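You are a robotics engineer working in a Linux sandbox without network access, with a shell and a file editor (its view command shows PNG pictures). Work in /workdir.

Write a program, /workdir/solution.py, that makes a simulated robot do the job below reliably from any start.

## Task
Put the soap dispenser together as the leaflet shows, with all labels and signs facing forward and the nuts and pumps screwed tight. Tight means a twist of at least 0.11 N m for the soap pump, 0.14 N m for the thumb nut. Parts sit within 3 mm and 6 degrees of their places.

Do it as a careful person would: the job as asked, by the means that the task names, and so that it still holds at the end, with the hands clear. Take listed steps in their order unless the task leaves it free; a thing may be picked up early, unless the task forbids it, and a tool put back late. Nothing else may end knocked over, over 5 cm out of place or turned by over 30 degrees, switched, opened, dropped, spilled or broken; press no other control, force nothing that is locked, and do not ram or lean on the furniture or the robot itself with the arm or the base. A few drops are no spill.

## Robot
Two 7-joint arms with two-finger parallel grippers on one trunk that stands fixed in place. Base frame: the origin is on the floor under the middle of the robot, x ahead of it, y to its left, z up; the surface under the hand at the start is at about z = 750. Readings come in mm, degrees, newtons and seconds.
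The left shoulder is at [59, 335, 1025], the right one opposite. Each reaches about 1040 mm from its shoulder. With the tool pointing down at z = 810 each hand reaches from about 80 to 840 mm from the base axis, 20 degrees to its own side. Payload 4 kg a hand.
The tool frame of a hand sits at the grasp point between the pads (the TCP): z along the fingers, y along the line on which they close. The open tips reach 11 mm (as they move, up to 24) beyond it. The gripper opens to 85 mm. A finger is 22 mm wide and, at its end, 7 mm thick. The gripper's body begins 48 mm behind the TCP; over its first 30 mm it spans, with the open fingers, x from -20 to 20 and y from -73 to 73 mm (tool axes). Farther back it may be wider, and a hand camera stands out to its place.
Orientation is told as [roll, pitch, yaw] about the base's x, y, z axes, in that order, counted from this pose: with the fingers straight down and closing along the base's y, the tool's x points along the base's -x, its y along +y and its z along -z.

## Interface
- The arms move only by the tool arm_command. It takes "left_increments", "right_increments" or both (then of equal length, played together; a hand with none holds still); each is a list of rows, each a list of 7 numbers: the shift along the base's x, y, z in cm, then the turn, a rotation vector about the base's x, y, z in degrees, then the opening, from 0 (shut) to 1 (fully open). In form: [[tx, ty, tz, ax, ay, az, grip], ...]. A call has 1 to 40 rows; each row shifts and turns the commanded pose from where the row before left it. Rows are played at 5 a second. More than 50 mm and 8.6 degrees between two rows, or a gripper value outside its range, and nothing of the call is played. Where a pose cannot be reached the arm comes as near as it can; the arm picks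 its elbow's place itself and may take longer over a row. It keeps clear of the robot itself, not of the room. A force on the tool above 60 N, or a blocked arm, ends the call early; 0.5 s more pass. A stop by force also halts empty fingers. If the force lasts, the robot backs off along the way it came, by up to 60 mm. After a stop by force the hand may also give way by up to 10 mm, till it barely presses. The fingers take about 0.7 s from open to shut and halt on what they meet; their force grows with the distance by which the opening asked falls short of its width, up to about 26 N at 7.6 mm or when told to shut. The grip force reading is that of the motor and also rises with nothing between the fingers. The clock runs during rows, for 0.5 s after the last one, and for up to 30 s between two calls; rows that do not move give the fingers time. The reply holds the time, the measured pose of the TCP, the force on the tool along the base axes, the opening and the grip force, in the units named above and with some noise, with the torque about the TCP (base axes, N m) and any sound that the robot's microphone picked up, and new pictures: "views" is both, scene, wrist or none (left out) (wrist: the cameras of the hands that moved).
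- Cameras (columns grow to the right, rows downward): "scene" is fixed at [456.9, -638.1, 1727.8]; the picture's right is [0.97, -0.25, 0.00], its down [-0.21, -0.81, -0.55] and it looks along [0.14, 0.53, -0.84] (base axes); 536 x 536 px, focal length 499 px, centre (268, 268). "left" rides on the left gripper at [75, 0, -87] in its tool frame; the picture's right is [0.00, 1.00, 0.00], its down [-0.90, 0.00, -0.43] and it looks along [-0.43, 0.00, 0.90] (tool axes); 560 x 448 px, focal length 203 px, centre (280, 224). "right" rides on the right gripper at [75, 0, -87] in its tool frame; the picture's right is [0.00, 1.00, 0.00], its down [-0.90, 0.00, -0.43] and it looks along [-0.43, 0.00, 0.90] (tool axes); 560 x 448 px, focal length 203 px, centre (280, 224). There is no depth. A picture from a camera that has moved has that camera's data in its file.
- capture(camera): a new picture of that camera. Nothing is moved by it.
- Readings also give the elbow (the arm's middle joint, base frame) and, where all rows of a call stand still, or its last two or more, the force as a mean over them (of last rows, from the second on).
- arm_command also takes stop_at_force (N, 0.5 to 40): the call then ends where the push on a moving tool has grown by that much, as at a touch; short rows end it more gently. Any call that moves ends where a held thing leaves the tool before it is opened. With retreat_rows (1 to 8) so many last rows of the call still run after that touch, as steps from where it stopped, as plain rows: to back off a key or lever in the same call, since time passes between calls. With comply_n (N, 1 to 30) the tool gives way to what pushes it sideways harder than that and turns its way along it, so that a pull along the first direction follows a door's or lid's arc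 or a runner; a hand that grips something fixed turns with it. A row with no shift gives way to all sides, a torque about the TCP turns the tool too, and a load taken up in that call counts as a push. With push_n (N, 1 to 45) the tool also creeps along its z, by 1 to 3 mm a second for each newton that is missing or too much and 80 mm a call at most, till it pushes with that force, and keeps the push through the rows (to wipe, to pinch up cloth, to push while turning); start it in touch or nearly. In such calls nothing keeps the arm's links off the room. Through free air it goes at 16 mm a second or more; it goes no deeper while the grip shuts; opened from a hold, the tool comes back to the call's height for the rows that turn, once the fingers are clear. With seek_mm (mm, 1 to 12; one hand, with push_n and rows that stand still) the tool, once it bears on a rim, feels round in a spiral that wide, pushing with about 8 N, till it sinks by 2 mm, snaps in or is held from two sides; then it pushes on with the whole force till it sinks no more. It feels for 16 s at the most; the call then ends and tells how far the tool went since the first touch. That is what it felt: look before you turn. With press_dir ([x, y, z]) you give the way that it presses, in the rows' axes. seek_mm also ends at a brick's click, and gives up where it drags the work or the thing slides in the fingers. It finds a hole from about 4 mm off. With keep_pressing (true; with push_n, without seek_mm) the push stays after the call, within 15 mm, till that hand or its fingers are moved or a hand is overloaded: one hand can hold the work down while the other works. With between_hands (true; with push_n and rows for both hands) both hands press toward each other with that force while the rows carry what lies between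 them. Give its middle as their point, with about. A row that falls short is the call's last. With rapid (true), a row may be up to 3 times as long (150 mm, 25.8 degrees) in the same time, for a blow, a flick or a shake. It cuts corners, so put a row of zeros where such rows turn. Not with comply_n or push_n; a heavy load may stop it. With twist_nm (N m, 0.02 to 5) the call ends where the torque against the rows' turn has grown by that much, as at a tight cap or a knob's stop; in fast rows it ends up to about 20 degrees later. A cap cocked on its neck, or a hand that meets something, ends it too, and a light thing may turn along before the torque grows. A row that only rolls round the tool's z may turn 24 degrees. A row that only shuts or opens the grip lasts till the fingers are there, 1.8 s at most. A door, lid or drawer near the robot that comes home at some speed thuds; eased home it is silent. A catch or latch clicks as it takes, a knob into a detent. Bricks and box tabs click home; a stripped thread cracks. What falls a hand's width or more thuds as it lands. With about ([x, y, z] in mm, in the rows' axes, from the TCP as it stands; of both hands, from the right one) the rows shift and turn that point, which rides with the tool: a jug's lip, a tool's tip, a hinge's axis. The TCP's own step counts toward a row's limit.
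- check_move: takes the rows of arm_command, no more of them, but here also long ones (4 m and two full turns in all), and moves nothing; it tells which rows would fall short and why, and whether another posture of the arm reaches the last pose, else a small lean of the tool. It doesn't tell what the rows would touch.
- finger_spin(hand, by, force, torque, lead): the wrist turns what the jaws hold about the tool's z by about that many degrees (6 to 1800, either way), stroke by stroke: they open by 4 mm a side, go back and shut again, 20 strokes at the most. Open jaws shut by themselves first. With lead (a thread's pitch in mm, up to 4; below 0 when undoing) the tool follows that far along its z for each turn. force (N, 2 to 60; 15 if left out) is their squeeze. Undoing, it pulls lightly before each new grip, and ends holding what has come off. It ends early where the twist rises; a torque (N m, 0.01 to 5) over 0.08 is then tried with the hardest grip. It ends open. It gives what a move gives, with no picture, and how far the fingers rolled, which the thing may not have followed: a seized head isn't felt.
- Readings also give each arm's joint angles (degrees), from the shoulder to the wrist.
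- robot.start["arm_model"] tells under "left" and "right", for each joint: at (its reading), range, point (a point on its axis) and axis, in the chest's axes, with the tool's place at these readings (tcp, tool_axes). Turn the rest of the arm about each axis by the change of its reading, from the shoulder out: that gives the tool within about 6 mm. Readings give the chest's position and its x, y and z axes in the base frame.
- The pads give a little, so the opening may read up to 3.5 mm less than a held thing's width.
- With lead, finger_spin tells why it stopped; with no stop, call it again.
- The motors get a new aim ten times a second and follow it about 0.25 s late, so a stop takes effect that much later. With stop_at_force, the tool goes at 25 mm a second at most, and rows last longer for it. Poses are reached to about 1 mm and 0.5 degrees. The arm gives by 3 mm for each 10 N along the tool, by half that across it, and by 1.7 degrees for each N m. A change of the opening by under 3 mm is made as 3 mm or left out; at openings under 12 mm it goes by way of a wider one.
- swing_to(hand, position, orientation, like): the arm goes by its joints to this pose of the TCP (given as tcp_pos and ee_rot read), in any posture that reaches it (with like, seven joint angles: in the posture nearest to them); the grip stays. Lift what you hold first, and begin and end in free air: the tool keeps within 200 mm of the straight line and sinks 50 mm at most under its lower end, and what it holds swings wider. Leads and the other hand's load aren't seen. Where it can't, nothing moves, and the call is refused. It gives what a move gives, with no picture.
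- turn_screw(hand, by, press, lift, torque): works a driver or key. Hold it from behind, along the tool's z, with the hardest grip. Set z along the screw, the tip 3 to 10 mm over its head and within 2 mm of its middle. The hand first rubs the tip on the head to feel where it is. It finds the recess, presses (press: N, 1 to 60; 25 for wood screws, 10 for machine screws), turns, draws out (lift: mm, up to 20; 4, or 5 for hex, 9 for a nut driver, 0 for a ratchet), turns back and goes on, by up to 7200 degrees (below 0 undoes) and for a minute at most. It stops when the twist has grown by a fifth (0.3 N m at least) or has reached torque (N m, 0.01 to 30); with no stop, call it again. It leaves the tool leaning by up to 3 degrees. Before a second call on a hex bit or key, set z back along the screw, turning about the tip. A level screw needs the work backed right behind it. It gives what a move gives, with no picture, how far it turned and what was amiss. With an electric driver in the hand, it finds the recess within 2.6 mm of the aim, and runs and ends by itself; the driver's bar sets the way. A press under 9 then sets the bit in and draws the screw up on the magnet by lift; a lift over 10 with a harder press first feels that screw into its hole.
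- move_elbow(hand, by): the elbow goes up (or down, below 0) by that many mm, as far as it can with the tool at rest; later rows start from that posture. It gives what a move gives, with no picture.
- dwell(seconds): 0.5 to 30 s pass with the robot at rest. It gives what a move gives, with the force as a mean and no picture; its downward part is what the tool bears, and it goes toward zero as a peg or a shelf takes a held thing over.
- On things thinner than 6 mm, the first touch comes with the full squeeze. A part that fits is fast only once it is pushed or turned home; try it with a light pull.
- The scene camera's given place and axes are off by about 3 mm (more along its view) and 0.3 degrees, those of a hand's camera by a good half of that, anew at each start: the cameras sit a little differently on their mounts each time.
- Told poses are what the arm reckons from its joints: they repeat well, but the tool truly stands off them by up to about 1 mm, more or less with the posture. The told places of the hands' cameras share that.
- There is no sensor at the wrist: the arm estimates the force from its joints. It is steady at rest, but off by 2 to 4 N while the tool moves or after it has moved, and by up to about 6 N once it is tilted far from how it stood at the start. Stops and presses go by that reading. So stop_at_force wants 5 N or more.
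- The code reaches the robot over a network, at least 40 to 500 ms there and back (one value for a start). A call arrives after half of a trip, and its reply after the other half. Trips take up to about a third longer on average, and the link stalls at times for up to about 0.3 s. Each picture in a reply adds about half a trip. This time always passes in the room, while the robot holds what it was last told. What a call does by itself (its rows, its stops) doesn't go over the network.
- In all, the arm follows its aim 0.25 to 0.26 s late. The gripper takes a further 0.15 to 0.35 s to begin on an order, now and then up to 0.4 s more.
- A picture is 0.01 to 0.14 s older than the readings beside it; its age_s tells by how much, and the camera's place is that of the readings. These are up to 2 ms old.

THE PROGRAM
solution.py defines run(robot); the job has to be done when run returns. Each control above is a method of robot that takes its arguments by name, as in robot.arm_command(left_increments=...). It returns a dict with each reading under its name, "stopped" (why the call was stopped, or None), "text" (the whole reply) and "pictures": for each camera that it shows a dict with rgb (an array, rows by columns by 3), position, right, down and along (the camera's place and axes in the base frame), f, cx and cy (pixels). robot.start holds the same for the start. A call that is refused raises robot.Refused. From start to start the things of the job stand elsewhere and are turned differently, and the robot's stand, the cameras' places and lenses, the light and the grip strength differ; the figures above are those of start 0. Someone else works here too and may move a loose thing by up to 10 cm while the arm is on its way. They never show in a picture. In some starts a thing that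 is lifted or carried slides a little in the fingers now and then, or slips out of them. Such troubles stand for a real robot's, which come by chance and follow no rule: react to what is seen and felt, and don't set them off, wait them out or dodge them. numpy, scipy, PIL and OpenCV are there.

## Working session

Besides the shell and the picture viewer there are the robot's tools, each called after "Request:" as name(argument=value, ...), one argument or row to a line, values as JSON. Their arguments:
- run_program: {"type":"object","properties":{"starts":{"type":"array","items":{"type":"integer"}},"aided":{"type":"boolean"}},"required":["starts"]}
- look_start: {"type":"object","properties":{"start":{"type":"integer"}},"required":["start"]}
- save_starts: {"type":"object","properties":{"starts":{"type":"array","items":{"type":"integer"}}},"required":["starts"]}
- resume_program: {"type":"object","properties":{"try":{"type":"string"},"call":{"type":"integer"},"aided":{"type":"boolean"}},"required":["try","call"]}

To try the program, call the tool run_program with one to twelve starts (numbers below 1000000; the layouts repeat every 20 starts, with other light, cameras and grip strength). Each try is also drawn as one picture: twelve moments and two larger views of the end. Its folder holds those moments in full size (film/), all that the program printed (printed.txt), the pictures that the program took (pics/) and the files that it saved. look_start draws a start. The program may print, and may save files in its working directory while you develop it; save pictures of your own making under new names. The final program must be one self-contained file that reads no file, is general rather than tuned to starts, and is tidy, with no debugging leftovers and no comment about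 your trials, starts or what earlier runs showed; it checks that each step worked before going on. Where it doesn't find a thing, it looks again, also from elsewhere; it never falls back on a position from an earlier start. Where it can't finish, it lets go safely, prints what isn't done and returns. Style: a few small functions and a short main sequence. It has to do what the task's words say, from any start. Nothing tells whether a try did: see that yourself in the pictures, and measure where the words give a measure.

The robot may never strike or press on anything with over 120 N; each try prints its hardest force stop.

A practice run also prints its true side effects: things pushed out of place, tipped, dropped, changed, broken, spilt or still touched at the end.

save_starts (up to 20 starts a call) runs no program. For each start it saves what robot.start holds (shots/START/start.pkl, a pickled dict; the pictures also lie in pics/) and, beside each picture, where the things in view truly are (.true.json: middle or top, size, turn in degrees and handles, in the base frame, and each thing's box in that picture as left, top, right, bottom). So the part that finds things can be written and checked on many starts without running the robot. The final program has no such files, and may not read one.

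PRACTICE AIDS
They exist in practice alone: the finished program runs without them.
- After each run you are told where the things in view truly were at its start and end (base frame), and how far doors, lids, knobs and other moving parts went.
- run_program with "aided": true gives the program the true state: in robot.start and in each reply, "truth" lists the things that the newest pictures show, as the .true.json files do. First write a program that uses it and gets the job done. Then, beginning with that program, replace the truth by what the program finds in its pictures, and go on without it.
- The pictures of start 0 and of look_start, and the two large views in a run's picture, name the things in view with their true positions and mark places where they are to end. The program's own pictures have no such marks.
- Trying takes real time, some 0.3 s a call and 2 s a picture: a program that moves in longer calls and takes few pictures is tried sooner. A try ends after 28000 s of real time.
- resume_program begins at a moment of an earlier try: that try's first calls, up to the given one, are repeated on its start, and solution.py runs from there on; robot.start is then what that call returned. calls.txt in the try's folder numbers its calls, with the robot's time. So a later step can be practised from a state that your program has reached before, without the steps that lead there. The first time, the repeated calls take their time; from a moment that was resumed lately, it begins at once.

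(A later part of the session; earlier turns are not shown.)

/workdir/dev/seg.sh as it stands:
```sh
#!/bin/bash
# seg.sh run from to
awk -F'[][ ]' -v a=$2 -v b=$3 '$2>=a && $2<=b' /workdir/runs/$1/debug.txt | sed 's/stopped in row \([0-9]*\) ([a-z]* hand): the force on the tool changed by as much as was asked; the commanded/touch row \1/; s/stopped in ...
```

View /workdir/tmp/a.png

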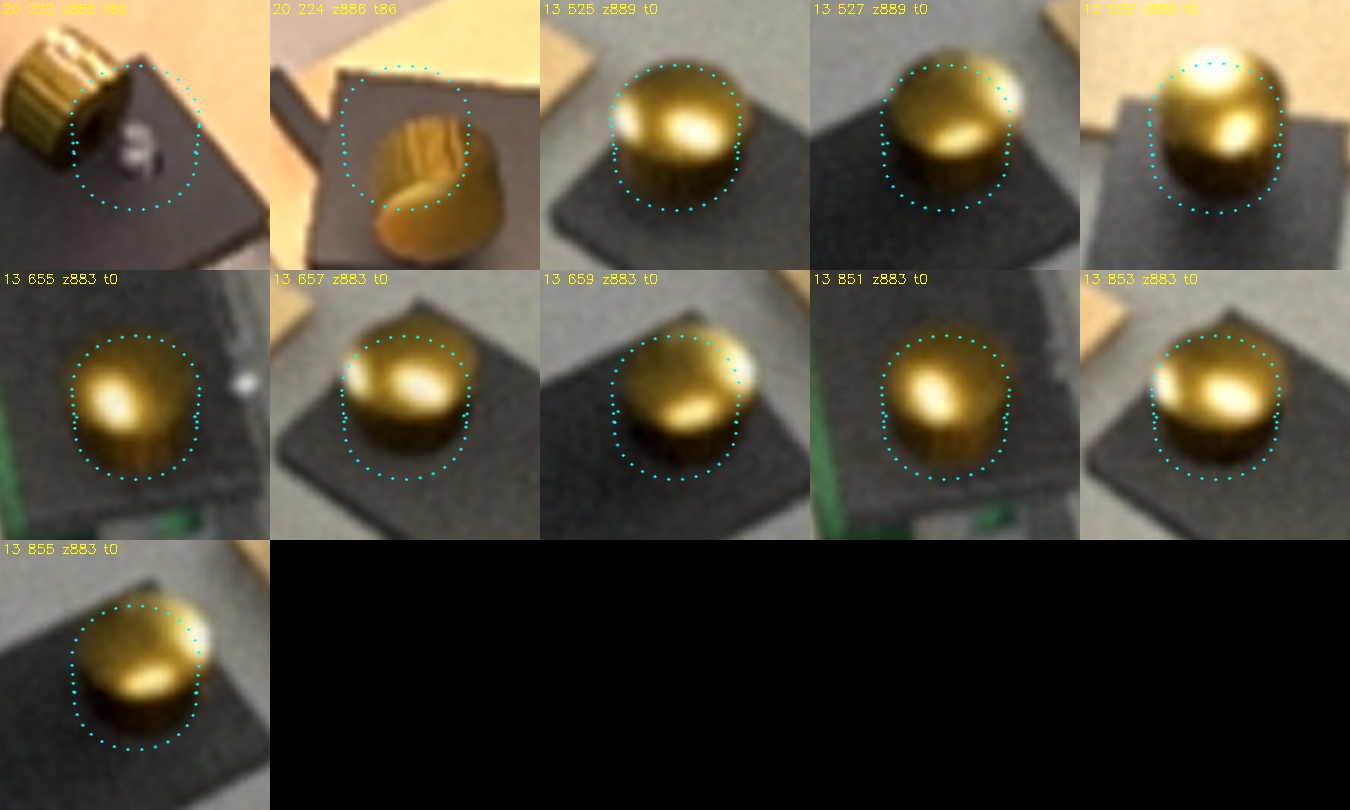

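```bash
cd /workdir && cat tmp/c5.py; dev/seg.sh 041_start13 94 190 200 | grep -v "find .* 6 v\|orient\|IN_PLACE" | cut -c1-185
```

```text
import pickle,re,sys,numpy as np
np.set_printoptions(precision=1,suppress=True,linewidth=200)
for run in sys.argv[1:]:
    c={n:(side,r) for n,name,side,r in pickle.load(open(f'/workdir/runs/{run}/looks.pkl','rb'))['calls']}
    for m in list(re.finditer(r'\[(\d+) \d+s\]  clinch',open(f'/workdir/runs/{run}/debug.txt').read()))[:4]:
        n=int(m[1]); side=c[n+1][0]; g=lambda k,f:np.array(c[n+k][1][side+'_'+f])
        p=g(3,'tcp_pos')
        print(run,n,side,p,'press',g(4,'tcp_pos')-p,g(4,'ft_force'),'turn',g(5,'tcp_pos')-p,g(5,'ft_force'),g(5,'ft_torque')[2],'rise',g(6,'tcp_pos')-p,'grip',g(3,'grip_force'),g(5,'grip_force'))
[94 328s]  look l 635.0,443.3,898.6 lean -0,-0 yaw -131 roll 26/44
[94 328s]   find conditioner refill 5 v True q 0.58/0.58 n1 595.1,399.5,761.4 y-96.9 t0.0 ERR [0.1 1.5 3.9] y-2 T0 0.2s
[94 328s] PLAN conditioner refill left grip [   0.     0.   133.2   -0.     0.  -105. ] to stand 0.0,16.0,12.0 y0.0 t0.0 rolls -22 26 0.5s
[98 337s]  look l 596.2,399.9,972.0 lean 0,-0 yaw 158 roll -32/-23
[98 337s]   find conditioner refill 1 v True q 0.68/0.68 n1 594.8,399.1,761.4 y-95.0 t0.0 ERR [-0.2  1.1  3.9] y0 T0 0.1s
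[101 342s]  look l 595.0,399.0,933.6 lean 0,-0 yaw 160 roll -31/-21
[101 342s]   find conditioner refill 2 v True q 0.65/0.65 n1 594.8,398.2,760.2 y-94.6 t0.9 ERR [-0.5  1.2  2.7] y0 T0 0.2s
[104 350s]    > l stopped in row 7 (left hand): the held thing left the tool; the commanded pose is now the measured o [594.5, 400.2, 922.0] F [0.4, -1.0, 0.6] [0.15, 0.12, -0.15] gap 0
[104 350s] TROUBLE it slipped out of the fingers @ read<play<follow<pick<advance<persist
[104 350s]  let go l 594.5,400.2,922.0 lean -1,-0 yaw 160 roll -31/-21 None
[107 355s] SURVEY
[109 359s]  look l 449.6,120.1,1059.5 lean 0,0 yaw 90 roll -57/-55
[111 364s]  look l 539.5,260.9,1059.4 lean 0,0 yaw 180 roll 6/14
[113 368s]  look l 449.3,330.8,1059.2 lean 0,0 yaw -90 roll 85/98
[117 378s]  look r 449.2,-119.9,1059.5 lean 0,0 yaw -90 roll 58/56
[119 383s]  look r 539.7,-261.0,1059.6 lean 0,-0 yaw -180 roll -6/-14
[121 388s]  look r 449.7,-330.6,1058.7 lean 0,0 yaw 90 roll -84/-97
[125 426s]  look l 576.0,458.0,974.7 lean 0,-0 yaw -71 roll 82/102
[127 434s]  look l 575.7,346.7,974.8 lean -0,-0 yaw 70 roll -102/-106
[127 434s]   find conditioner refill 2 v True q 0.63/0.63 n1 596.5,401.0,761.2 y-4.8 t0.0 ERR [-0.5 -1.   3.7] y89 T0 0.2s
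[129 440s]  look l 656.8,401.4,974.7 lean -0,0 yaw 180 roll -9/-3
[129 440s]   find conditioner refill 3 v True q 0.60/0.60 n1 596.5,401.4,761.1 y87.0 t0.0 ERR [-0.5 -0.6  3.6] y-179 T0 0.2s
[132 447s]  look l 634.5,355.7,923.3 lean 0,0 yaw 129 roll -50/-47
[132 447s]   find conditioner refill 4 v True q 0.60/0.60 n1 597.4,402.6,761.2 y-94.0 t0.0 ERR [0.4 0.6 3.7] y-0 T0 0.2s
[136 458s]  look l 636.3,447.7,897.4 lean -0,0 yaw -130 roll 30/44
[136 458s]   find conditioner refill 5 v True q 0.58/0.58 n1 596.7,402.9,761.1 y-95.8 t0.0 ERR [-0.3  0.9  3.6] y-2 T0 0.2s
[136 458s] PLAN conditioner refill left grip [   0.     0.   133.2   -0.     0.  -105. ] to stand 0.0,16.0,12.0 y0.0 t0.0 rolls -22 26 0.4s
[140 468s]  look l 597.4,402.8,972.0 lean -0,-0 yaw 159 roll -29/-23
[140 468s]   find conditioner refill 1 v True q 0.62/0.62 n1 596.3,402.8,760.9 y-93.5 t0.0 ERR [-0.7  0.8  3.4] y1 T0 0.1s
[143 473s]  look l 596.7,402.9,932.7 lean -0,-0 yaw 161 roll -27/-20
[143 473s]   find conditioner refill 2 v True q 0.61/0.61 n1 596.2,403.0,761.1 y-93.1 t0.0 ERR [-0.8  1.   3.6] y1 T0 0.1s
[146 480s]  picked conditioner refill l 596.0,403.2,922.3 lean 0,0 yaw 162 roll -26/-19 gap 23.1
[149 486s]  look l 570.1,-21.2,1082.5 lean -1,-2 yaw 167 roll 21/24 HOLD change [ 6.6 -0.7  3.1] [-0.1  3.2 -0.3] held ERR [-1.   1.4 17.8] y1 T2
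[149 486s]   find stand 1 v True q 0.63/0.63 n1 557.5,-24.2,750.0 y-88.6 t0.0 ERR [-0.5 -0.2  0.5] y-1 T0 0.1s
[154 500s]  look l 575.6,-25.0,932.2 lean 1,3 yaw 166 roll 21/24 held ERR [-0.1  1.1 17.3] y1 T2
[154 500s]   find stand 2 v True q 0.62/0.62 n1 557.1,-23.5,750.0 y-88.6 t0.0 ERR [-0.9  0.5  0.5] y-1 T0 0.2s
[154 500s]  insert goal 574.1,-24.3,898.4 aim err [ 0.7 -0.  -0.1] [-0.  -0.2  0.1]
[155 504s]    > l touch row 11  [574.0, -24.4, 916.8] F [0.2, -0.1, 0.1] [-0.1, 0.05, 0.0] gap 23.1
[155 504s]  inserted False [-0.1 -0.1 18.4] [0.1 0.5 0.2]
[158 508s]  look l 565.7,-17.9,1085.9 lean -2,-1 yaw 166 roll 21/23 HOLD change [ 5.7 -0.1 -0.2] [-0.   2.5  0.8] held ERR [-1.2  1.5 17.1] y-0 T4
[158 508s]   find stand 1 v True q 0.64/0.64 n1 557.2,-24.1,750.0 y-88.6 t0.0 ERR [-0.8 -0.1  0.5] y-1 T0 0.1s
[162 520s]  look l 575.5,-25.3,932.9 lean 2,5 yaw 167 roll 21/24 held ERR [-0.3  0.3 17.8] y0 T2
[162 520s]   find stand 2 v True q 0.61/0.61 n1 557.1,-23.3,750.0 y-88.6 t0.0 ERR [-0.9  0.7  0.5] y-1 T0 0.2s
[162 520s]  insert goal 574.4,-24.5,898.6 aim err [ 0.6 -0.   0.2] [ 0.  -0.3 -0.1]
[163 524s]    > l touch row 12  [574.2, -24.7, 916.9] F [0.4, 0.5, 0.8] [-0.17, -0.17, -0.06] gap 23.1
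[163 524s]  inserted False [-0.2 -0.2 18.3] [ 0.  -0.  -0.1]
[166 528s]  look l 562.5,-15.4,1085.8 lean -2,0 yaw 167 roll 21/23 HOLD change [ 3.  -0.6  2.9] [ 0.1  1.3 -0.9] held ERR [-1.1  1.9 13.9] y1 T5
[166 528s]   find stand 1 v True q 0.63/0.63 n1 557.7,-24.1,750.0 y-88.6 t0.0 ERR [-0.3 -0.1  0.5] y-1 T0 0.1s
[171 542s]  look l 575.7,-25.1,935.6 lean 2,7 yaw 166 roll 20/23 HOLD change [-1.7  0.1 11.5] [-0.1 -2.5  0.6] held ERR [0.3 1.7 3.1] y-0 T2
[171 542s]   find stand 2 v True q 0.60/0.60 n1 557.3,-23.5,750.0 y-88.7 t0.0 ERR [-0.7  0.5  0.5] y-1 T0 0.2s
[171 542s]  insert goal 573.0,-24.3,913.0 aim err [0.2 0.3 0. ] [-0.  -0.3  0. ]
[172 546s]    > l touch row 14  [572.7, -24.1, 916.5] F [0.8, 0.1, 1.1] [0.02, -0.12, -0.05] gap 23.1
[172 546s]  inserted True [-0.3  0.2  3.5] [0.2 0.1 0. ]
[172 546s]  let go l 572.7,-24.1,916.5 lean 1,5 yaw 167 roll 21/24 -0.8,16.8,15.5 y0.0 t0.3
[177 555s]  look l 595.1,33.9,974.1 lean 0,0 yaw -110 roll 93/103
[179 563s]  look l 522.3,-52.9,973.8 lean 0,0 yaw 30 roll -98/-106
[179 563s]   find stand 2 v True q 0.61/0.61 n1 556.7,-23.9,750.0 y-88.6 t0.0 ERR [-1.3  0.1  0.5] y-1 T0 0.2s
[179 563s]   find conditioner refill 2 v True q 0.62/0.62 n1 572.1,-23.5,765.2 y-88.4 t0.0 ERR [-0.9 -0.5  3.7] y1 T0 0.2s
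[181 569s]  look l 620.8,-59.7,973.8 lean -2,-3 yaw 140 roll -3/-2
[181 569s]   find stand 3 v True q 0.61/0.61 n1 556.6,-23.3,750.0 y-88.8 t0.0 ERR [-1.4  0.7  0.5] y-1 T0 0.2s
[181 569s]   find conditioner refill 3 v True q 0.57/0.57 n1 572.6,-22.9,762.0 y-88.8 t0.0 ERR [-0.4  0.1  0.5] y0 T0 0.2s
[184 578s]  look l 574.8,-83.0,902.3 lean -0,-0 yaw 90 roll -45/-48
[184 578s]   find stand 4 v True q 0.58/0.58 n1 557.0,-22.9,750.0 y-88.7 t0.0 ERR [-1.   1.1  0.5] y-1 T0 0.3s
[184 578s]   find conditioner refill 4 v True q 0.54/0.54 n9 574.1,-22.3,765.8 y-88.6 t0.0 ERR [1.1 0.7 4.3] y0 T0 3.0s
[188 592s]  look l 633.2,-11.6,902.1 lean -0,-0 yaw -170 roll 41/44
[188 592s]   find stand 5 v True q 0.58/0.58 n1 557.0,-23.0,750.0 y-88.7 t0.0 ERR [-1.   1.   0.5] y-1 T0 0.4s
[188 592s]   find conditioner refill 5 v True q 0.53/0.53 n9 573.9,-21.6,765.7 y-88.5 t0.0 ERR [0.9 1.4 4.2] y0 T0 3.5s
[188 592s] PLAN conditioner refill right grip [ -0.    0.  133.2  -0.   -0.  -60. ] to stand 0.0,16.0,12.0 y0.0 t0.0 rolls -5 -5 0.8s
```

```bash
cd /workdir && wc -l src/* && cat src/a_geometry* src/b_shapes* src/c_sight*
```

```text
  177 src/a_geometry.py
   74 src/b_shapes.py
  144 src/c_sight.py
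   83 src/d_find.py
  181 src/e_things.py
  162 src/f_arm.py
  219 src/g_bench.py
  201 src/h_job.py
 1241 total
"""Assembles the soap dispenser. Lengths are in mm, angles in degrees, poses are 4 x 4 matrices."""
from collections import namedtuple
from contextlib import suppress
from functools import cached_property, lru_cache, partial
from itertools import product

import cv2
import numpy as np
from numpy.linalg import inv, norm
from scipy.ndimage import gaussian_filter
from scipy.spatial import ConvexHull
from scipy.spatial.transform import Rotation

TABLE = 750
UP = np.array([0.0, 0.0, 1.0])
SHOULDERS = {"left": np.array([59, 335, 1025]), "right": np.array([59, -335, 1025])}


class Trouble(Exception):
    """A step did not work out."""


# ---------------------------------------------------------------- geometry

def frame(shift=(0, 0, 0), turn=(0, 0, 0)):
    pose = np.eye(4)
    pose[:3, :3] = Rotation.from_rotvec(turn, degrees=True).as_matrix()
    pose[:3, 3] = shift
    return pose


def apply(pose, points):
    return np.asarray(points, float) @ pose[:3, :3].T + pose[:3, 3]


def moved(pose, shift=(0, 0, 0), turn=(0, 0, 0)):
    """The pose shifted, and turned about its own origin, in the base's axes."""
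    return frame(pose[:3, 3] + shift, turn) @ frame(-pose[:3, 3]) @ pose


def between(start, end):
    """The shift and the turn that take one pose to another."""
    return end[:3, 3] - start[:3, 3], Rotation.from_matrix(end[:3, :3] @ start[:3, :3].T).as_rotvec(degrees=True)


def spin(angle):
    return frame(turn=(0, 0, angle))


def lifted(pose, height):
    return frame(height * UP) @ pose


def tipping(start, end):
    """The smallest turn that takes one direction to another."""
    axis = np.cross(start, end)
    return unit(axis) * np.degrees(np.arctan2(norm(axis), start @ end))


def levelled(pose, pivot):
    """The pose tipped about one of its points until one of its axes is upright."""
    axis, pivot = pose[:3, abs(pose[2, :3]).argmax()], apply(pose, pivot)
    return frame(pivot, tipping(axis * np.sign(axis[2]), UP)) @ frame(-pivot) @ pose


def apart(one, other, point=(0, 0, 0)):
    """How far a point lies apart in two poses, and by what angle they differ."""
    return norm(apply(one, point) - apply(other, point)), norm(between(one, other)[1])


def unit(vectors):
    return vectors / np.maximum(norm(vectors, axis=-1, keepdims=True), 1e-9)


def wrap(angle):
    return (angle + 180) % 360 - 180


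def steps(low, high, step):
    return np.linspace(low, high, int(abs(high - low) / step + 0.99) + 1)


def grid(*axes):
    return np.stack(np.meshgrid(*axes, indexing="ij"), -1).reshape(-1, len(axes))


def best(options):
    return max(options, key=lambda option: option[0], default=(0, None))


def shuffled(values):
    return np.random.default_rng(0).permutation(values)


class Shape:
    """Solids, which block sight and fingers, and the edges that show in a picture."""

    def __init__(self):
        self.boxes, self.rods = np.zeros((0, 6)), np.zeros((0, 5))
        self.edges, self.cloud = np.zeros((0, 10)), np.zeros((0, 3))

    def edge(self, points, along, fillet, outward):
        """A rounded edge is listed once for each side on which it can be the outline."""
        for radius in {fillet, -fillet}:
            columns = np.broadcast_arrays(points, along, outward)
            self.edges = np.r_[self.edges, np.column_stack([*columns, np.full(len(points), radius)])]

    def line(self, start, end, fillet=0, outward=(0, 0, 0)):
        span = np.subtract(end, start)
        count = int(norm(span) / 3) + 1
        self.edge(start + np.outer(np.arange(count) + 0.5, span / count), unit(span), fillet, outward)

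    def ring(self, x, y, z, radius, fillet=0):
        angles = steps(0, 2 * np.pi, min(0.5, 2.5 / radius))[1:]
        out = np.c_[np.cos(angles), np.sin(angles), 0 * angles]
        self.edge((x, y, z - fillet) + out * (radius - fillet), np.cross(UP, out), fillet, unit(out + UP) * (fillet > 0))

    def socket(self, x, y, low, high, half_x, half_y, chamfer):
        """Four walls round an opening with a lead-in."""
        for z, out in ((low, 0), (high - 1.5 * chamfer, 0), (high, chamfer), (high, 3.5), (low, 3.5)):
            for k, u, v in ((k, half_x + out, half_y + out) for k in (-1, 1)):
                self.line((x - u + 1, y + k * v, z), (x + u - 1, y + k * v, z))
                self.line((x + k * u, y - v + 1, z), (x + k * u, y + v - 1, z))
        for k in (-1, 1):
            self.box(x + k * (half_x + 2.3), y, low - 2, high, 1.2, half_y + 3.5, drawn=False)
            self.box(x, y + k * (half_y + 2.3), low - 2, high, half_x + 3.5, 1.2, drawn=False)

    def box(self, x, y, low, high, half_x, half_y, fillet=0, drawn=True):
        middle, half = np.array([x, y, (low + high) / 2]), np.array([half_x, half_y, (high - low) / 2])
        self.boxes = np.r_[self.boxes, [[*middle, *(half - 0.3 * fillet)]]]
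        points = grid(*(steps(-h, h, 5) for h in half))
        self.cloud = np.r_[self.cloud, middle + points[(abs(points) > half - 0.01).any(1)]]
        for axis, u, v in product(range(3 * drawn), (-1, 1), (-1, 1)):
            out, span = np.roll([0, u, v], axis), np.eye(3)[axis] * (half - fillet - 0.5)
            corner = middle + out * (half - fillet)
            self.line(corner - span, corner + span, fillet, unit(out) * (fillet > 0))

    def rod(self, x, y, low, high, radius, fillet=0, rims=True):
        self.rods = np.r_[self.rods, [[x, y, (low + high) / 2, radius - 0.3 * fillet, (high - low) / 2 - 0.3 * fillet]]]
        r, angle, z = grid(steps(radius, radius / 3, 5), steps(0, 6.2, min(1, 3 / radius)), steps(low, high, 4)).T
        self.cloud = np.r_[self.cloud, np.c_[x + r * np.cos(angle), y + r * np.sin(angle), z]]
        self.line((x, y, low + 0.5), (x, y, high - 0.5 - fillet), radius)
        if rims:
            self.ring(x, y, low, radius)
            self.ring(x, y, high, radius, fillet)

    @cached_property
    def corners(self):
        return self.cloud[ConvexHull(self.cloud).vertices]

    def distance(self, points):
        """How far each point lies outside the solids; below zero inside them."""
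        boxes = (abs(points[:, None] - self.boxes[:, :3]) - self.boxes[:, 3:]).max(2)
        sides = norm(points[:, None, :2] - self.rods[:, :2], axis=2) - self.rods[:, 3]
        return np.c_[boxes, np.maximum(sides, abs(points[:, 2:] - self.rods[:, 2]) - self.rods[:, 4])].min(1)

    def outline(self, eye):
        """Points on the edges that face an eye, and the edges' directions there."""
        points, along, outward, radius = np.split(self.edges, [3, 6, 9], 1)
        normal = unit(np.cross(along, points - eye)) * np.sign(radius)
        points = points + normal * abs(radius)
        shown = (normal * outward).sum(1) >= 0.69 * norm(outward, axis=1)
        shown[shown] = ~self.hides(eye, points[shown], -0.3)
        return points[shown], along[shown]

    def hides(self, eye, points, margin):
        """Which points lie behind a solid, grown by the margin, as seen from an eye."""
        rays = (points - eye + 1e-6)[:, None]
        middle, half = (self.boxes[:, :3] - eye) / rays, (self.boxes[:, 3:] + margin) / abs(rays)
        enter, leave = (middle - half).max(2), (middle + half).min(2)
        hidden = ((enter < leave) & (enter < 1) & (leave > 0)).any(1)
        axis, flat = self.rods[:, :2] - eye[:2], (rays[..., :2] ** 2).sum(2)
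        middle = rays[:, 0, :2] @ axis.T / flat
        half = np.sqrt(np.maximum(middle ** 2 - ((axis ** 2).sum(1) - (self.rods[:, 3] + margin) ** 2) / flat, 0))
        level, thick = (self.rods[:, 2] - eye[2]) / rays[..., 2], (self.rods[:, 4] + margin) / abs(rays[..., 2])
        enter, leave = np.maximum(middle - half, level - thick), np.minimum(middle + half, level + thick)
        return hidden | ((enter < leave) & (enter < 1) & (leave > 0)).any(1)


# ---------------------------------------------------------------- the things (origin below, front along -y)

STAND, BOTTLE, PLATE, NUT, PUMP, SIGN, BOARD, RACK, REST, LEAFLET = (Shape() for _ in range(10))


def draw_things():
    STAND.box(0, 0, 0, 11.6, 144.1, 49.3, drawn=False)
    BOTTLE.box(0, 0, 0, 105, 24, 24, 4)
    BOTTLE.rod(0, 0, 105, 135, 12)
    BOTTLE.ring(0, 0, 135, 9.8)
    PLATE.box(0, 0, 0, 8, 140, 22)
    NUT.rod(0, 0, 0, 13.4, 11.1, 2)
    PUMP.rod(0, 0, 0, 18, 16.2, 1.3)
    PUMP.rod(0, 0, 18, 28, 4.5, rims=False)
    PUMP.rod(0, 0, 28, 45.8, 12, 0.5)
    PUMP.box(0, -21.5, 38, 43.3, 3.8, 9.5)
    PUMP.rod(0, 0, -98, 0, 2.5)
    SIGN.box(0, 0, 0, 27.8, 25.8, 2)
    BOARD.box(0, 0, 0, 8, 114.3, 99.3, 1)
    RACK.box(0, 0, 0, 8, 109.3, 99.3, 1)
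    RACK.box(0, 40, 110, 118, 105, 20)
    REST.box(0, 0, 0, 8, 129.3, 32, 1)
    for k in (-1, 0, 1):
        STAND.socket(70 * k, 16, 12, 34, 24.6, 24.6, 2)
        STAND.socket(70 * k, -35, 12, 20, 26.6, 2.6, 1.5)
        BOARD.socket(72 * k, -75, 8, 16, 26.6, 2.6, 1.5)
        PLATE.ring(70 * k, 0, 8, 13.5)
    for k in (-1, 1):
        STAND.line((-142, 49.3 * k, 11.6), (142, 49.3 * k, 11.6))
        STAND.line((144.1 * k, -47, 11.6), (144.1 * k, 47, 11.6))
        STAND.rod(125 * k, 16, 12, 118, 6)
        STAND.rod(125 * k, 16, 118, 135, 3)
        PLATE.ring(125 * k, 0, 8, 3.8)
        RACK.box(102.3 * k, 40, 8, 110, 2.7, 20)
        REST.box(100 * k, 0, 8, 20, 5, 30, drawn=False)
    for x in (-210, -101, 0, 101, 210):
        LEAFLET.line((x, -96.2, 5), (x, -27, 125))
    for z in (5, 125):
        LEAFLET.line((-210, 0.577 * z - 99, z), (210, 0.577 * z - 99, z))
    for z in range(0, 260, 20):
        LEAFLET.box(0, 0.577 * z - 81, z, z + 20, 209, 5, drawn=False)


draw_things()


def finger_tip(gap):
    """How far the finger tips reach beyond the tool's origin."""
    return np.sqrt(57.5 ** 2 - (gap / 2 - 5.7) ** 2) - 33


@lru_cache(maxsize=None)
def hand_shape(gap, whole=False):
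    """The gripper with the edges of its pads; the whole one also has its camera and the wrist."""
    hand, tip = Shape(), finger_tip(gap)
    hand.box(0, 0, -112, -48, 22, 45, drawn=False)
    for k in (-1, 1):
        y = k * gap / 2
        hand.box(0, y + 3.7 * k, tip - 37.2, tip - 0.5, 10.5, 3.3, drawn=False)
        hand.box(0, y + 10.5 * k, tip - 46, tip - 7, 9, 4, drawn=False)
        hand.box(0, y + 17 * k, tip - 68, tip - 40, 15, 15, drawn=False)
        hand.box(0, y / 2 + 33 * k, tip - 96, tip - 48, 21, gap / 8 + 22, drawn=False)
        hand.line((-7, y, tip + 0.1), (7, y, tip + 0.1))
        hand.line((11, y + 2 * k, tip - 37.5), (11, y + 5.5 * k, tip - 37.5))
        for x, out in ((-11, 0), (11, 1.45), (11, 6.5)):
            hand.line((x, y + out * k, tip - 32), (x, y + out * k, tip - 4))
    if whole:
        hand.rod(0, 0, -150, -97, 39)
        hand.rod(0, 0, -350, -150, 48)
        hand.box(24, 0, -120, -79, 80, 20, drawn=False)
        hand.box(55, 0, -165, -120, 30, 46, drawn=False)
    return hand


# ---------------------------------------------------------------- seeing

MOUNT = frame((75, 0, -87)) @ spin(90) @ frame(turn=(-25.45, 0, 0))
CORNER, CELLS = np.array([160, -620]), (200, 310)


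class View:
    """One picture of a hand camera."""

    def __init__(self, arm, picture):
        self.arm, self.tool, self.fingers, self.load = arm, arm.tool, hand_shape(round(arm.gap, 1)), []
        self.focal, self.centre = picture["f"], np.array([picture["cx"], picture["cy"]]) - 0.5
        self.rgb = picture["rgb"].astype(np.float32) / 255
        self.light = cv2.GaussianBlur(self.rgb ** 2.2, (0, 0), 0.5)

    @property
    def camera(self):
        return self.tool @ self.arm.mount

    @cached_property
    def clear(self):
        """The pixels that do not show the gripper."""
        rows, columns = self.rgb.shape[:2]
        rays = (grid(np.arange(2, rows, 4), np.arange(2, columns, 4))[:, ::-1] - self.centre) / self.focal
        hidden = self.fingers.hides(MOUNT[:3, 3], apply(MOUNT, 300 * np.c_[rays, np.ones(len(rays))]), 4)
        return cv2.resize(np.float32(~hidden).reshape(len(range(2, rows, 4)), -1), (columns, rows))

    @cached_property
    def hsv(self):
        """Hue, saturation and brightness, with the table taken as white."""
        return cv2.cvtColor(cv2.GaussianBlur(self.rgb, (0, 0), 0.6) / self.arm.white, cv2.COLOR_RGB2HSV)

    @lru_cache(maxsize=12)
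    def tints(self, *colours):
        """How well each pixel suits each of some colours, from 0 to 1."""
        margins = [np.minimum(self.hsv - low, high - self.hsv) / np.float32((4, 0.1, 0.1)) for low, high in np.float32(colours)]
        return np.clip(np.dstack([margin.min(2) for margin in margins]) + 0.5, 0, 1)

    def from_above(self, image, z):
        """A map of the table, right for whatever lies at the given height."""
        lens = np.array([[self.focal, 0, self.centre[0]], [0, self.focal, self.centre[1]], [0, 0, 1]])
        plane = np.array([[0, 2, CORNER[0] - 1], [2, 0, CORNER[1] - 1], [0, 0, z], [0, 0, 1]])
        return cv2.warpPerspective(image, lens @ inv(self.camera)[:3] @ plane, (2 * CELLS[1], 2 * CELLS[0]),
                                   flags=cv2.WARP_INVERSE_MAP | cv2.INTER_LINEAR)

    def pixels(self, points):
        local = apply(inv(self.camera), points)
        return self.centre + self.focal * local[..., :2] / np.maximum(local[..., 2:], 1)

    def sees(self, points, others, fingers=True):
        """Which points lie in the picture, clear of the fingers and of the other (shape, pose) pairs."""
        seen = (abs(self.pixels(points) - self.centre) < self.centre - 4).all(1)
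        seen[seen] = exposed(self.camera[:3, 3], points[seen], [(self.fingers, self.tool)] * fingers + self.load + others)
        return seen

    def probe(self, image, points, others):
        """The values of an image at those points that can be seen."""
        column, row = np.round(self.pixels(points[self.sees(points, others)])).astype(int).T
        return image[row, column]

    def contour(self, shape, pose, others, fingers=True):
        """The visible edge points of a shape and the edges' directions, in the base frame."""
        points, along = shape.outline(apply(inv(pose), self.camera[:3, 3]))
        points, along = apply(pose, points), along @ pose[:3, :3].T
        seen = self.sees(points, others, fingers)
        return points[seen], along[seen]

    def match(self, points, along, reach):
        """For each edge point: how far off the picture's edge is (px), its weight, and px per mm of shift."""
        pixels = self.pixels(points)
        tangent = unit(self.pixels(points + 0.1 * along) - pixels)
        normal = tangent[:, ::-1] * (1, -1)
        offsets = np.arange(-reach - 1, reach + 1.1, 0.5)
        probes = pixels[:, None] + offsets[:, None] * normal[:, None]
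        profile = sum(sample(self.light, probes + side * tangent[:, None], cv2.INTER_CUBIC) for side in (-1, 0, 1)) / 3
        slope = norm(profile[:, 2:] - profile[:, :-2], axis=2) / np.maximum(profile.mean((1, 2)), 0.004)[:, None] ** 0.77
        peaks = (slope[:, 1:-1] >= slope[:, 2:]) & (slope[:, 1:-1] >= slope[:, :-2])
        merit = peaks * np.minimum(slope[:, 1:-1], 0.45) * np.exp(-1.4 * (offsets[2:-2] / reach) ** 2)
        best = merit.argmax(1)
        before, top, after = (slope[np.arange(len(best)), best + k] for k in range(3))
        miss = offsets[best + 2] + np.clip(0.25 * (before - after) / np.minimum(before - 2 * top + after, -1e-6), -0.5, 0.5)
        gain = np.stack([((self.pixels(points + 0.1 * axis) - pixels) * normal).sum(1) for axis in np.eye(3)], 1) * 10
        return miss, np.clip(top / 0.18 - 0.3, 0, 1) * (merit.max(1) > 0), gain


def exposed(eye, points, others):
    """Which points are not hidden from an eye by any of some (shape, pose) pairs."""
    seen, points = np.ones(len(points), bool), points + 2.5 * unit(eye - points)
    for shape, pose in others:
        back = inv(pose)
        seen[seen] = ~shape.hides(apply(back, eye), apply(back, points[seen]), 0.8)
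    return seen


def sample(image, pixels, mode=cv2.INTER_LINEAR):
    return cv2.remap(image, pixels.astype(np.float32), None, mode)


def leverage(points, gain, pivot):
    """How the edge offsets change with a shift (mm) along and a turn (degrees) about the axes of a pivot."""
    return np.c_[gain @ pivot[:3, :3], np.radians(np.cross(points - pivot[:3, 3], gain) @ pivot[:3, :3])]


def solve(rows, miss, weight, reach, drift, sway):
    """One robust least-squares step, held back towards the first guess by its sway."""
    step = np.zeros(len(sway))
    for _ in range(5):
        weighted = rows.T * weight / (1 + (4 * (miss - rows @ step) / reach) ** 2)
        step = np.linalg.solve(weighted @ rows + np.diag(1 / np.square(sway)), weighted @ miss - drift / np.square(sway))
    return step


def fit(shape, pose, views, others, pivot, sway):
    """Pulls a shape onto the pictures' edges. Returns the share of its edges that are met, and its pose."""
    drift = np.zeros(6)
    for reaches in (5, 4), (3, 2), (1.5, 1.5):
        contours, change = [(view, *view.contour(shape, pose, others)) for view in views], frame()
        for reach in reaches:
            found = [(apply(change, points), *view.match(apply(change, points), along, reach))
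                     for view, points, along in contours if len(points) > 3]
            if not found:
                return 0, pose
            points, miss, weight, gain = map(np.concatenate, zip(*found))
            step = solve(leverage(points, gain, pivot), miss, weight, reach, drift, sway)
            motion = pivot @ frame(step[:3], step[3:]) @ inv(pivot)
            pose, change, drift = motion @ pose, motion @ change, drift + step
    return (weight * np.exp(-miss ** 2)).sum() / (len(miss) + 5), pose


def calibrate(arm, stand, views, others):
    """Finds how a camera sits on its hand, from its own finger pads and from the stand."""
    pose, drift, sway = stand.pose, np.zeros(12), [2, 2, 2, 0.25, 0.25, 0.25, 9, 9, 2, 0.05, 0.05, 9]
    for reach in (6, 5, 4, 3, 2, 2, 1.5, 1.5, 1.5):
        found = []
        for view, is_stand in product(views, (False, True)):
            body = (stand.shape, pose, others) if is_stand else (view.fingers, view.tool, [])
            points, along = view.contour(*body, fingers=is_stand)
            miss, weight, gain = view.match(points, along, reach)
            found.append((np.c_[-leverage(points, gain, view.camera), leverage(points, gain, pose) * is_stand], miss, weight))
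        step = solve(*map(np.concatenate, zip(*found)), reach, drift, sway)
        arm.mount = arm.mount @ frame(step[:3], step[3:6])
        pose, drift = pose @ frame(step[6:9], step[9:]), drift + step
```

```bash
cd /workdir && cat src/d_find* src/e_things*
```

```text
# ---------------------------------------------------------------- finding

def evidence(views, colour, z):
    """A map in 4 mm cells of what the views agree on at one height: a colour, or else edges as complex squares."""
    total, count = 0, 0.7
    for view in views:
        layer = view.from_above(view.tints(colour)[..., 0] if colour else np.log(view.light[..., 1] + 0.01), z)
        if not colour:
            across, along = np.gradient(layer)
            layer = (across + 1j * along) ** 2 / (across ** 2 + along ** 2 + 0.004)
        clear = cv2.erode(view.from_above(view.clear, z), np.ones((3, 3))) > 0.99
        total, count = total + clear * layer, count + np.float32(clear)
    return np.pad(gaussian_filter(total / count, 1.2 if colour else 1.6).reshape(CELLS[0], 2, -1, 2).mean((1, 3)), 64)


def template(thing, rest):
    """What a resting thing should show, as (point, colour, weight): its edges, its colour inside and none around."""
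    points, along = thing.shape.outline(apply(inv(rest), (0, -50, 500)))
    points, heading = apply(rest, points), along @ rest[:3, :3].T @ (1, -1j, 0)
    spread = shuffled(np.unique(np.c_[points // 5, abs(heading.real) > 0.7], axis=0, return_index=True)[1])
    chosen = np.r_[spread[abs(heading[spread].real) > 0.7][:80], spread[abs(heading[spread].imag) > 0.45][:60]]
    terms = [(points[k], None, -(heading[k] / abs(heading[k])) ** 2 / len(chosen)) for k in chosen]
    if thing.colour:
        for points, weight in (thing.core, 1), (thing.halo, -1.15):
            points = [point for point in apply(rest, points) if point[2] > 0]
            terms += [(point, thing.colour, weight / len(points)) for point in points]
    return terms


def sweep(thing, rest, yaws, views):
    """Tries a resting thing all over the table, or around where it was, and yields its likeliest poses."""
    scores, layer = np.zeros((len(yaws), *CELLS), np.float32), lru_cache(None)(partial(evidence, views))
    cells = CORNER + 4 * np.indices(CELLS).transpose(1, 2, 0)
    if thing.loose:
        scores[:, np.min([norm(cells - shoulder[:2], axis=2) for shoulder in SHOULDERS.values()], 0) > 770] = -np.inf
    if thing.pose is not None:
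        scores[:, norm(cells - thing.pose[:2, 3], axis=2) > 170] = -np.inf
    for point, colour, weight in template(thing, rest):
        for score, turn in zip(scores, np.exp(1j * np.radians(yaws))):
            cell = complex(*point[:2]) * turn / 4 + 64 + 64j
            window = layer(colour, TABLE + round(point[2] / 6) * 6)[round(cell.real):, round(cell.imag):]
            score += (window[:CELLS[0], :CELLS[1]] * (weight if colour else complex(weight / turn ** 2))).real
    for _ in range(thing.tries):
        k, i, j = np.unravel_index(scores.argmax(), scores.shape)
        yield frame((*cells[i, j], TABLE)) @ spin(yaws[k]) @ rest
        scores[abs(wrap(np.array(yaws) - yaws[k])) < 25, max(i - 4, 0):i + 5, max(j - 4, 0):j + 5] = -np.inf


def contrast(part, pose, views, others):
    """From 0 to 1, how much more of its colour shows on a part than on the table around it. A pale shade counts less."""
    low, high = part.colour
    inside, outside, core = [[(0, 0)]], [[(0, 0)] * 20], apply(pose, part.core)
    for view in views:
        eye, tints = view.camera[:3, 3], view.tints(part.colour, ((low[0], 0.7 * low[1], low[2]), high))
        rays = apply(pose, part.halo) - eye
        behind = eye + rays * (TABLE - eye[2]) / np.minimum(rays[:, 2:], -1)
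        inside.append(view.probe(tints, core, others))
        outside.append(view.probe(tints, behind, [*others, (part.shape, pose)]))
    return np.clip((np.concatenate(inside).mean(0) - np.concatenate(outside).mean(0) - (0, 0.25)).max() / 0.6, 0, 1)


def judge(thing, guess, views, others):
    """Fits a thing near a guess in each of its stances. Returns the quality and the pose of the best."""
    options = []
    for start, sway, favour in thing.stances(guess):
        share, pose = fit(thing.shape, start, views, others, frame(apply(start, thing.middle)), sway)
        inside = thing.loose and any((shape.distance(apply(inv(at) @ pose, thing.core)) < 0).mean() > 0.25 for shape, at in others)
        options.append((0 if inside else (share + favour) * (contrast(thing, pose, views, others) if thing.colour else 1), pose))
    return best(options)


def marking(part, pose, views, others):
    """From -1 to 1, whether a part's label, text or hole shows where it should; 0 if that side is out of sight."""
    votes, weights, others = [0], [0.3], [*others, (part.shape, pose)]
    for view in views:
        sight = apply(inv(pose), view.camera[:3, 3]) - part.mark.mean(0)
        mark, plain = (view.probe(view.rgb, apply(pose, points), others).min(1) for points in (part.mark, part.plain))
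        if min(len(mark), len(plain)) > 3:
            votes.append(np.clip(np.log((mark.mean() + 0.02) / (np.median(plain) + 0.02)) / part.boldness - 1, -1, 1))
            weights.append(max(sight @ part.facing / norm(sight) - 0.3, 0) * (300 / norm(sight)) ** 2)
    return np.average(votes, weights=weights)


# ---------------------------------------------------------------- the parts

GREEN = ((88, 0.22, 0.15), (168, 2, 9))
ORANGE = ((12, 0.47, 0.3), (35, 2, 9))
PURPLE = ((252, 0.2, 0.15), (340, 2, 9))
GOLD = ((36, 0.44, 0.2), (62, 2, 9))
BLACK = ((-9, -1, -1), (369, 0.35, 0.6))

Grip = namedtuple("Grip", "pose width opening cost")


class Target(namedtuple("Target", "base place cost")):
    @property
    def pose(self):
        return self.base.pose @ self.place


def grips(middle, depth, width, slack, yaws, tilts=(0,), cost=0, aside=0):
    """Poses of the tool on a part, its finger tips reaching by a depth beyond a middle point."""
    return [Grip(frame(middle) @ spin(yaw) @ frame(turn=(0, 180 + tilt, 0))
                 @ frame((aside * np.sign(tilt), 0, depth - finger_tip(width))), width, width + slack, cost + abs(tilt) / 20)
            for yaw in yaws for tilt in tilts]


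def slants(*angles):
    return [*angles, *(-angle for angle in angles)]


class Thing:
    """Something on the table. It may ride on a base, and then moves with it."""
    loose, middle, tries, rests = False, (0, 0, 0), 2, [(frame(), range(0, 360, 3))]

    def __init__(self, name, shape, colour=None):
        self.name, self.shape, self.colour = name, shape, colour
        self.pose, self.base, self.tightened = None, None, False

    def expected(self):
        return [] if self.pose is None else [self.pose]

    def stances(self, guess):
        """The ways to fit the thing near a guess: the first pose, how far it may sway, and how much it is favoured."""
        return [(guess, (6, 6, 0.001, 0.001, 0.001, 6), 0)]


class Part(Thing):
    """A part: its place on the stand, how deep it slides in, and how high it rests there until it is screwed down."""
    loose, tries, label, turns, thread, drop = True, 4, (0, 0), [0], 0, 0
    holders, places, leans = [], [], []
    mark, plain, facing, boldness = np.zeros((1, 3)), np.zeros((1, 3)), (0, 0, 1), 1
    twist, sidestep, snug = 0.5, 0, 0.1

    def __init__(self, name, colour, stand, place, store):
        super().__init__(name, self.shape, colour)
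        self.stand, self.place, self.store, self.origin = stand, frame(place), store, None
        points = shuffled(grid(*map(steps, self.shape.cloud.min(0) - 12, self.shape.cloud.max(0) + 12, [2] * 3)))
        distance, bare = self.shape.distance(points), (points[:, 2] < self.label[0]) | (points[:, 2] > self.label[1])
        self.core, self.halo = points[bare & (abs(distance + 2) < 1.5)][:60], points[abs(distance - 9) < 3][:90]

    def seats(self):
        """The holders on its store and, once it has been handled, its place on the stand."""
        holders = [self.store.pose @ holder for holder in self.holders if self.store.pose is not None]
        return holders + [self.stand.pose @ self.place] * (self.origin is not None)

    def expected(self):
        return super().expected() or [lifted(seat, z) for seat in self.seats() for z in {0, self.thread}]

    def stances(self, guess):
        stances = [(guess, (5, 5, 2, 9, 9, 6), -0.07), (levelled(guess, self.middle), (6, 6, 2, 0.001, 0.001, 6), 0)]
        for seat in self.seats():
            shift, turn = between(frame(), levelled(inv(seat) @ guess, self.middle))
            if norm(shift) < self.thread + 8 and guess[2, 2] > 0.9:
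                height, yaw = (shift[2], turn[2]) if self.thread else (0, round(turn[2] / 90) * 90)
                sink, twist, favour = (1, 6, 0.06) if self.thread else (0.1, 0.2, self.snug)
                stances.append((lifted(seat, height) @ spin(yaw), (0.15, 0.15, sink, 0.01, 0.01, twist), favour))
        return stances

    def offset(self):
        """How far the part is shifted and turned from its place, in the stand's axes."""
        return between(self.place, inv(self.stand.pose) @ self.pose)

    def in_place(self):
        """Whether the part sits in its place, screwed down or not."""
        shift, turn = self.offset()
        if self.thread:
            return norm(shift[:2]) < 5 and -5 < shift[2] < self.thread + 4 and self.pose[2, 2] > 0.97
        return norm(shift) < 3 and self.pose[2, 2] > 0.995 and min(abs(wrap(turn[2] - yaw)) for yaw in self.turns) < 20

    def finished(self):
        return self.in_place()

    def lookalikes(self, pose):
        """The poses that are easily mistaken for one another."""
        return [pose]

    def targets(self):
        return [Target(self.stand, lifted(self.place, self.thread + self.drop) @ spin(turn), 0) for turn in self.turns]

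    def spots(self):
        """Where the part can be put down on its store in order to be taken anew, the more upright the better."""
        yield from (Target(self.store, holder @ spin(yaw), 0) for holder in self.holders for yaw in (0, 180))
        now, twist = norm(tipping(self.pose[:3, 2], UP)), np.degrees(np.arctan2(*self.pose[2, :2]))
        for (x, y), lean, yaw in product(self.places, {min(lean, now) for lean in self.leans}, range(-180, 180, 45)):
            pose = spin(yaw) @ frame(turn=(lean, 0, 0)) @ spin(twist) @ frame(np.negative(self.middle))
            height = 8 - apply(pose, self.shape.corners)[:, 2].min()
            yield Target(self.store, frame((x, y, height)) @ pose, (lean > 45) * (lean + abs(yaw) / 4) / 4)


class Bottle(Part):
    shape, middle, depth, label = BOTTLE, (0, 0, 67), 22, (36, 96)
    rests = [(frame((0, 0, 4)), range(0, 90, 10)), (frame((0, 52, 27), (90, 0, 0)), range(0, 360, 10))]
    grips = (grips((0, 0, 120), 11, 24, 16, range(0, 360, 15))
             + grips((0, 0, 82), 12, 48, 12, range(0, 360, 90), slants(30, 45, 60, 75), 2)
             + [grip for z, depth in product((25, 45, 65, 90), (5, -7))
                for grip in grips((0, 0, z), depth, 48, 10, range(0, 360, 90), slants(75, 90, 105), 5 - depth / 4)])
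    places, leans = grid((-75, 0, 75), (0, 50)), (0, 90)
    mark, plain = (grid(steps(-15, 15, 5), [-24], zs) for zs in ((50, 58, 66, 74, 82), (30, 34, 97)))
    facing, boldness, twist = (0, -1, 0), 0.25, 3

    def lookalikes(self, pose):
        return [pose @ spin(angle) for angle in range(0, 360, 90)]


class Plate(Part):
    shape, middle, depth, turns = PLATE, (0, 0, 4), 23, [0, 180]
    sidestep, drop = 95, 6
    rests = [(frame((0, 0, z)), range(0, 180, 3)) for z in (20, 3)]
    grips = grips((0, 0, 4), 11, 44, 14, (0, 180)) + grips((0, 0, 4), 3, 44, 14, (0, 180), cost=30)


class Nut(Part):
    shape, middle, depth, turns = NUT, (0, 0, 7), 1, range(0, 360, 45)
    thread, lead, sweep, overhang = 6.5, 1, 230, 0
    rests, places, leans = [(frame((0, 0, z)), [0]) for z in (0, 8)], grid((-70, 0, 70), [-60]), (0, 35, 90, 112)
    grips = (grips((0, 0, 7), 4.5, 22, 12, range(0, 360, 10))
             + grips((0, 0, 7), 2, 22, 10, range(0, 360, 10), slants(*range(15, 181, 15)), 4, 5)
             + grips((0, 0, 7), 4.5, 22, 10, range(0, 360, 10), slants(60, 75, 90, 105), -1, 2))
    mark, plain = grid((-1, 0, 1), (-1, 0, 1), [0]), grid((-5, 5), (-5, -3, 3, 5), [0])
    facing, boldness = (0, 0, -1), -0.2

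    def lookalikes(self, pose):
        turns = [frame(), frame(turn=(180, 0, 0))] + [spin(yaw) @ frame(turn=(86, 0, 0)) for yaw in range(0, 360, 30)]
        return [pose] + [frame(apply(pose, self.middle)) @ turn @ frame(np.negative(self.middle)) for turn in turns]

    def finished(self):
        return self.tightened and self.offset()[0][2] < 2.5

    def targets(self):
        return super().targets() if self.pose[2, 2] > 0.98 else []


class Pump(Part):
    shape, middle, depth, holders = PUMP, (0, 0, 20), 101, [frame((x, 40, 118)) for x in (-70, 0, 70)]
    thread, lead, sweep, overhang, started, allowance = 6, 3, 180, 55, False, 2
    rests = [(frame((0, 0, 16), (0, 98 * k, 0)), range(0, 360, 10)) for k in (-1, 1)]
    grips = (grips((0, 0, 9), 7, 32, 14, (90, 270))
             + grips((0, 0, 9), 7, 32, 14, (60, 75, 105, 120, 240, 255, 285, 300), cost=1)
             + grips((0, 0, 10), 3, 32, 14, range(0, 360, 15), slants(30, 45, 60), 2))
    twist = 3

    def lookalikes(self, pose):
        return [pose @ spin(angle) for angle in range(0, 360, 20)]

    def in_place(self):
        return super().in_place() and (self.started or abs(self.offset()[1][2]) < 60)

    def finished(self):
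        shift, turn = self.offset()
        return self.tightened and shift[2] < 1.4 and abs(turn[2]) < 4


class Sign(Part):
    shape, middle, depth, holders = SIGN, (0, 0, 14), 8, [frame((x, -75, 8)) for x in (-72, 0, 72)]
    rests = [(frame((0, 14, z), (90, 0, 0)), range(0, 180, 10)) for z in (2, 10)]
    grips = grips((0, 0, 18), 4, 52, 6, (90, 270), [0, *slants(24, 30, 45, 60)])
    mark, plain = (grid(steps(-16, 16, 2), [-2], zs) for zs in ((17, 18, 19), (12, 13, 23, 24)))
    facing, boldness, snug = (0, -1, 0), 0.36, 0.25

    def lookalikes(self, pose):
        return [pose, pose @ spin(180)]
```

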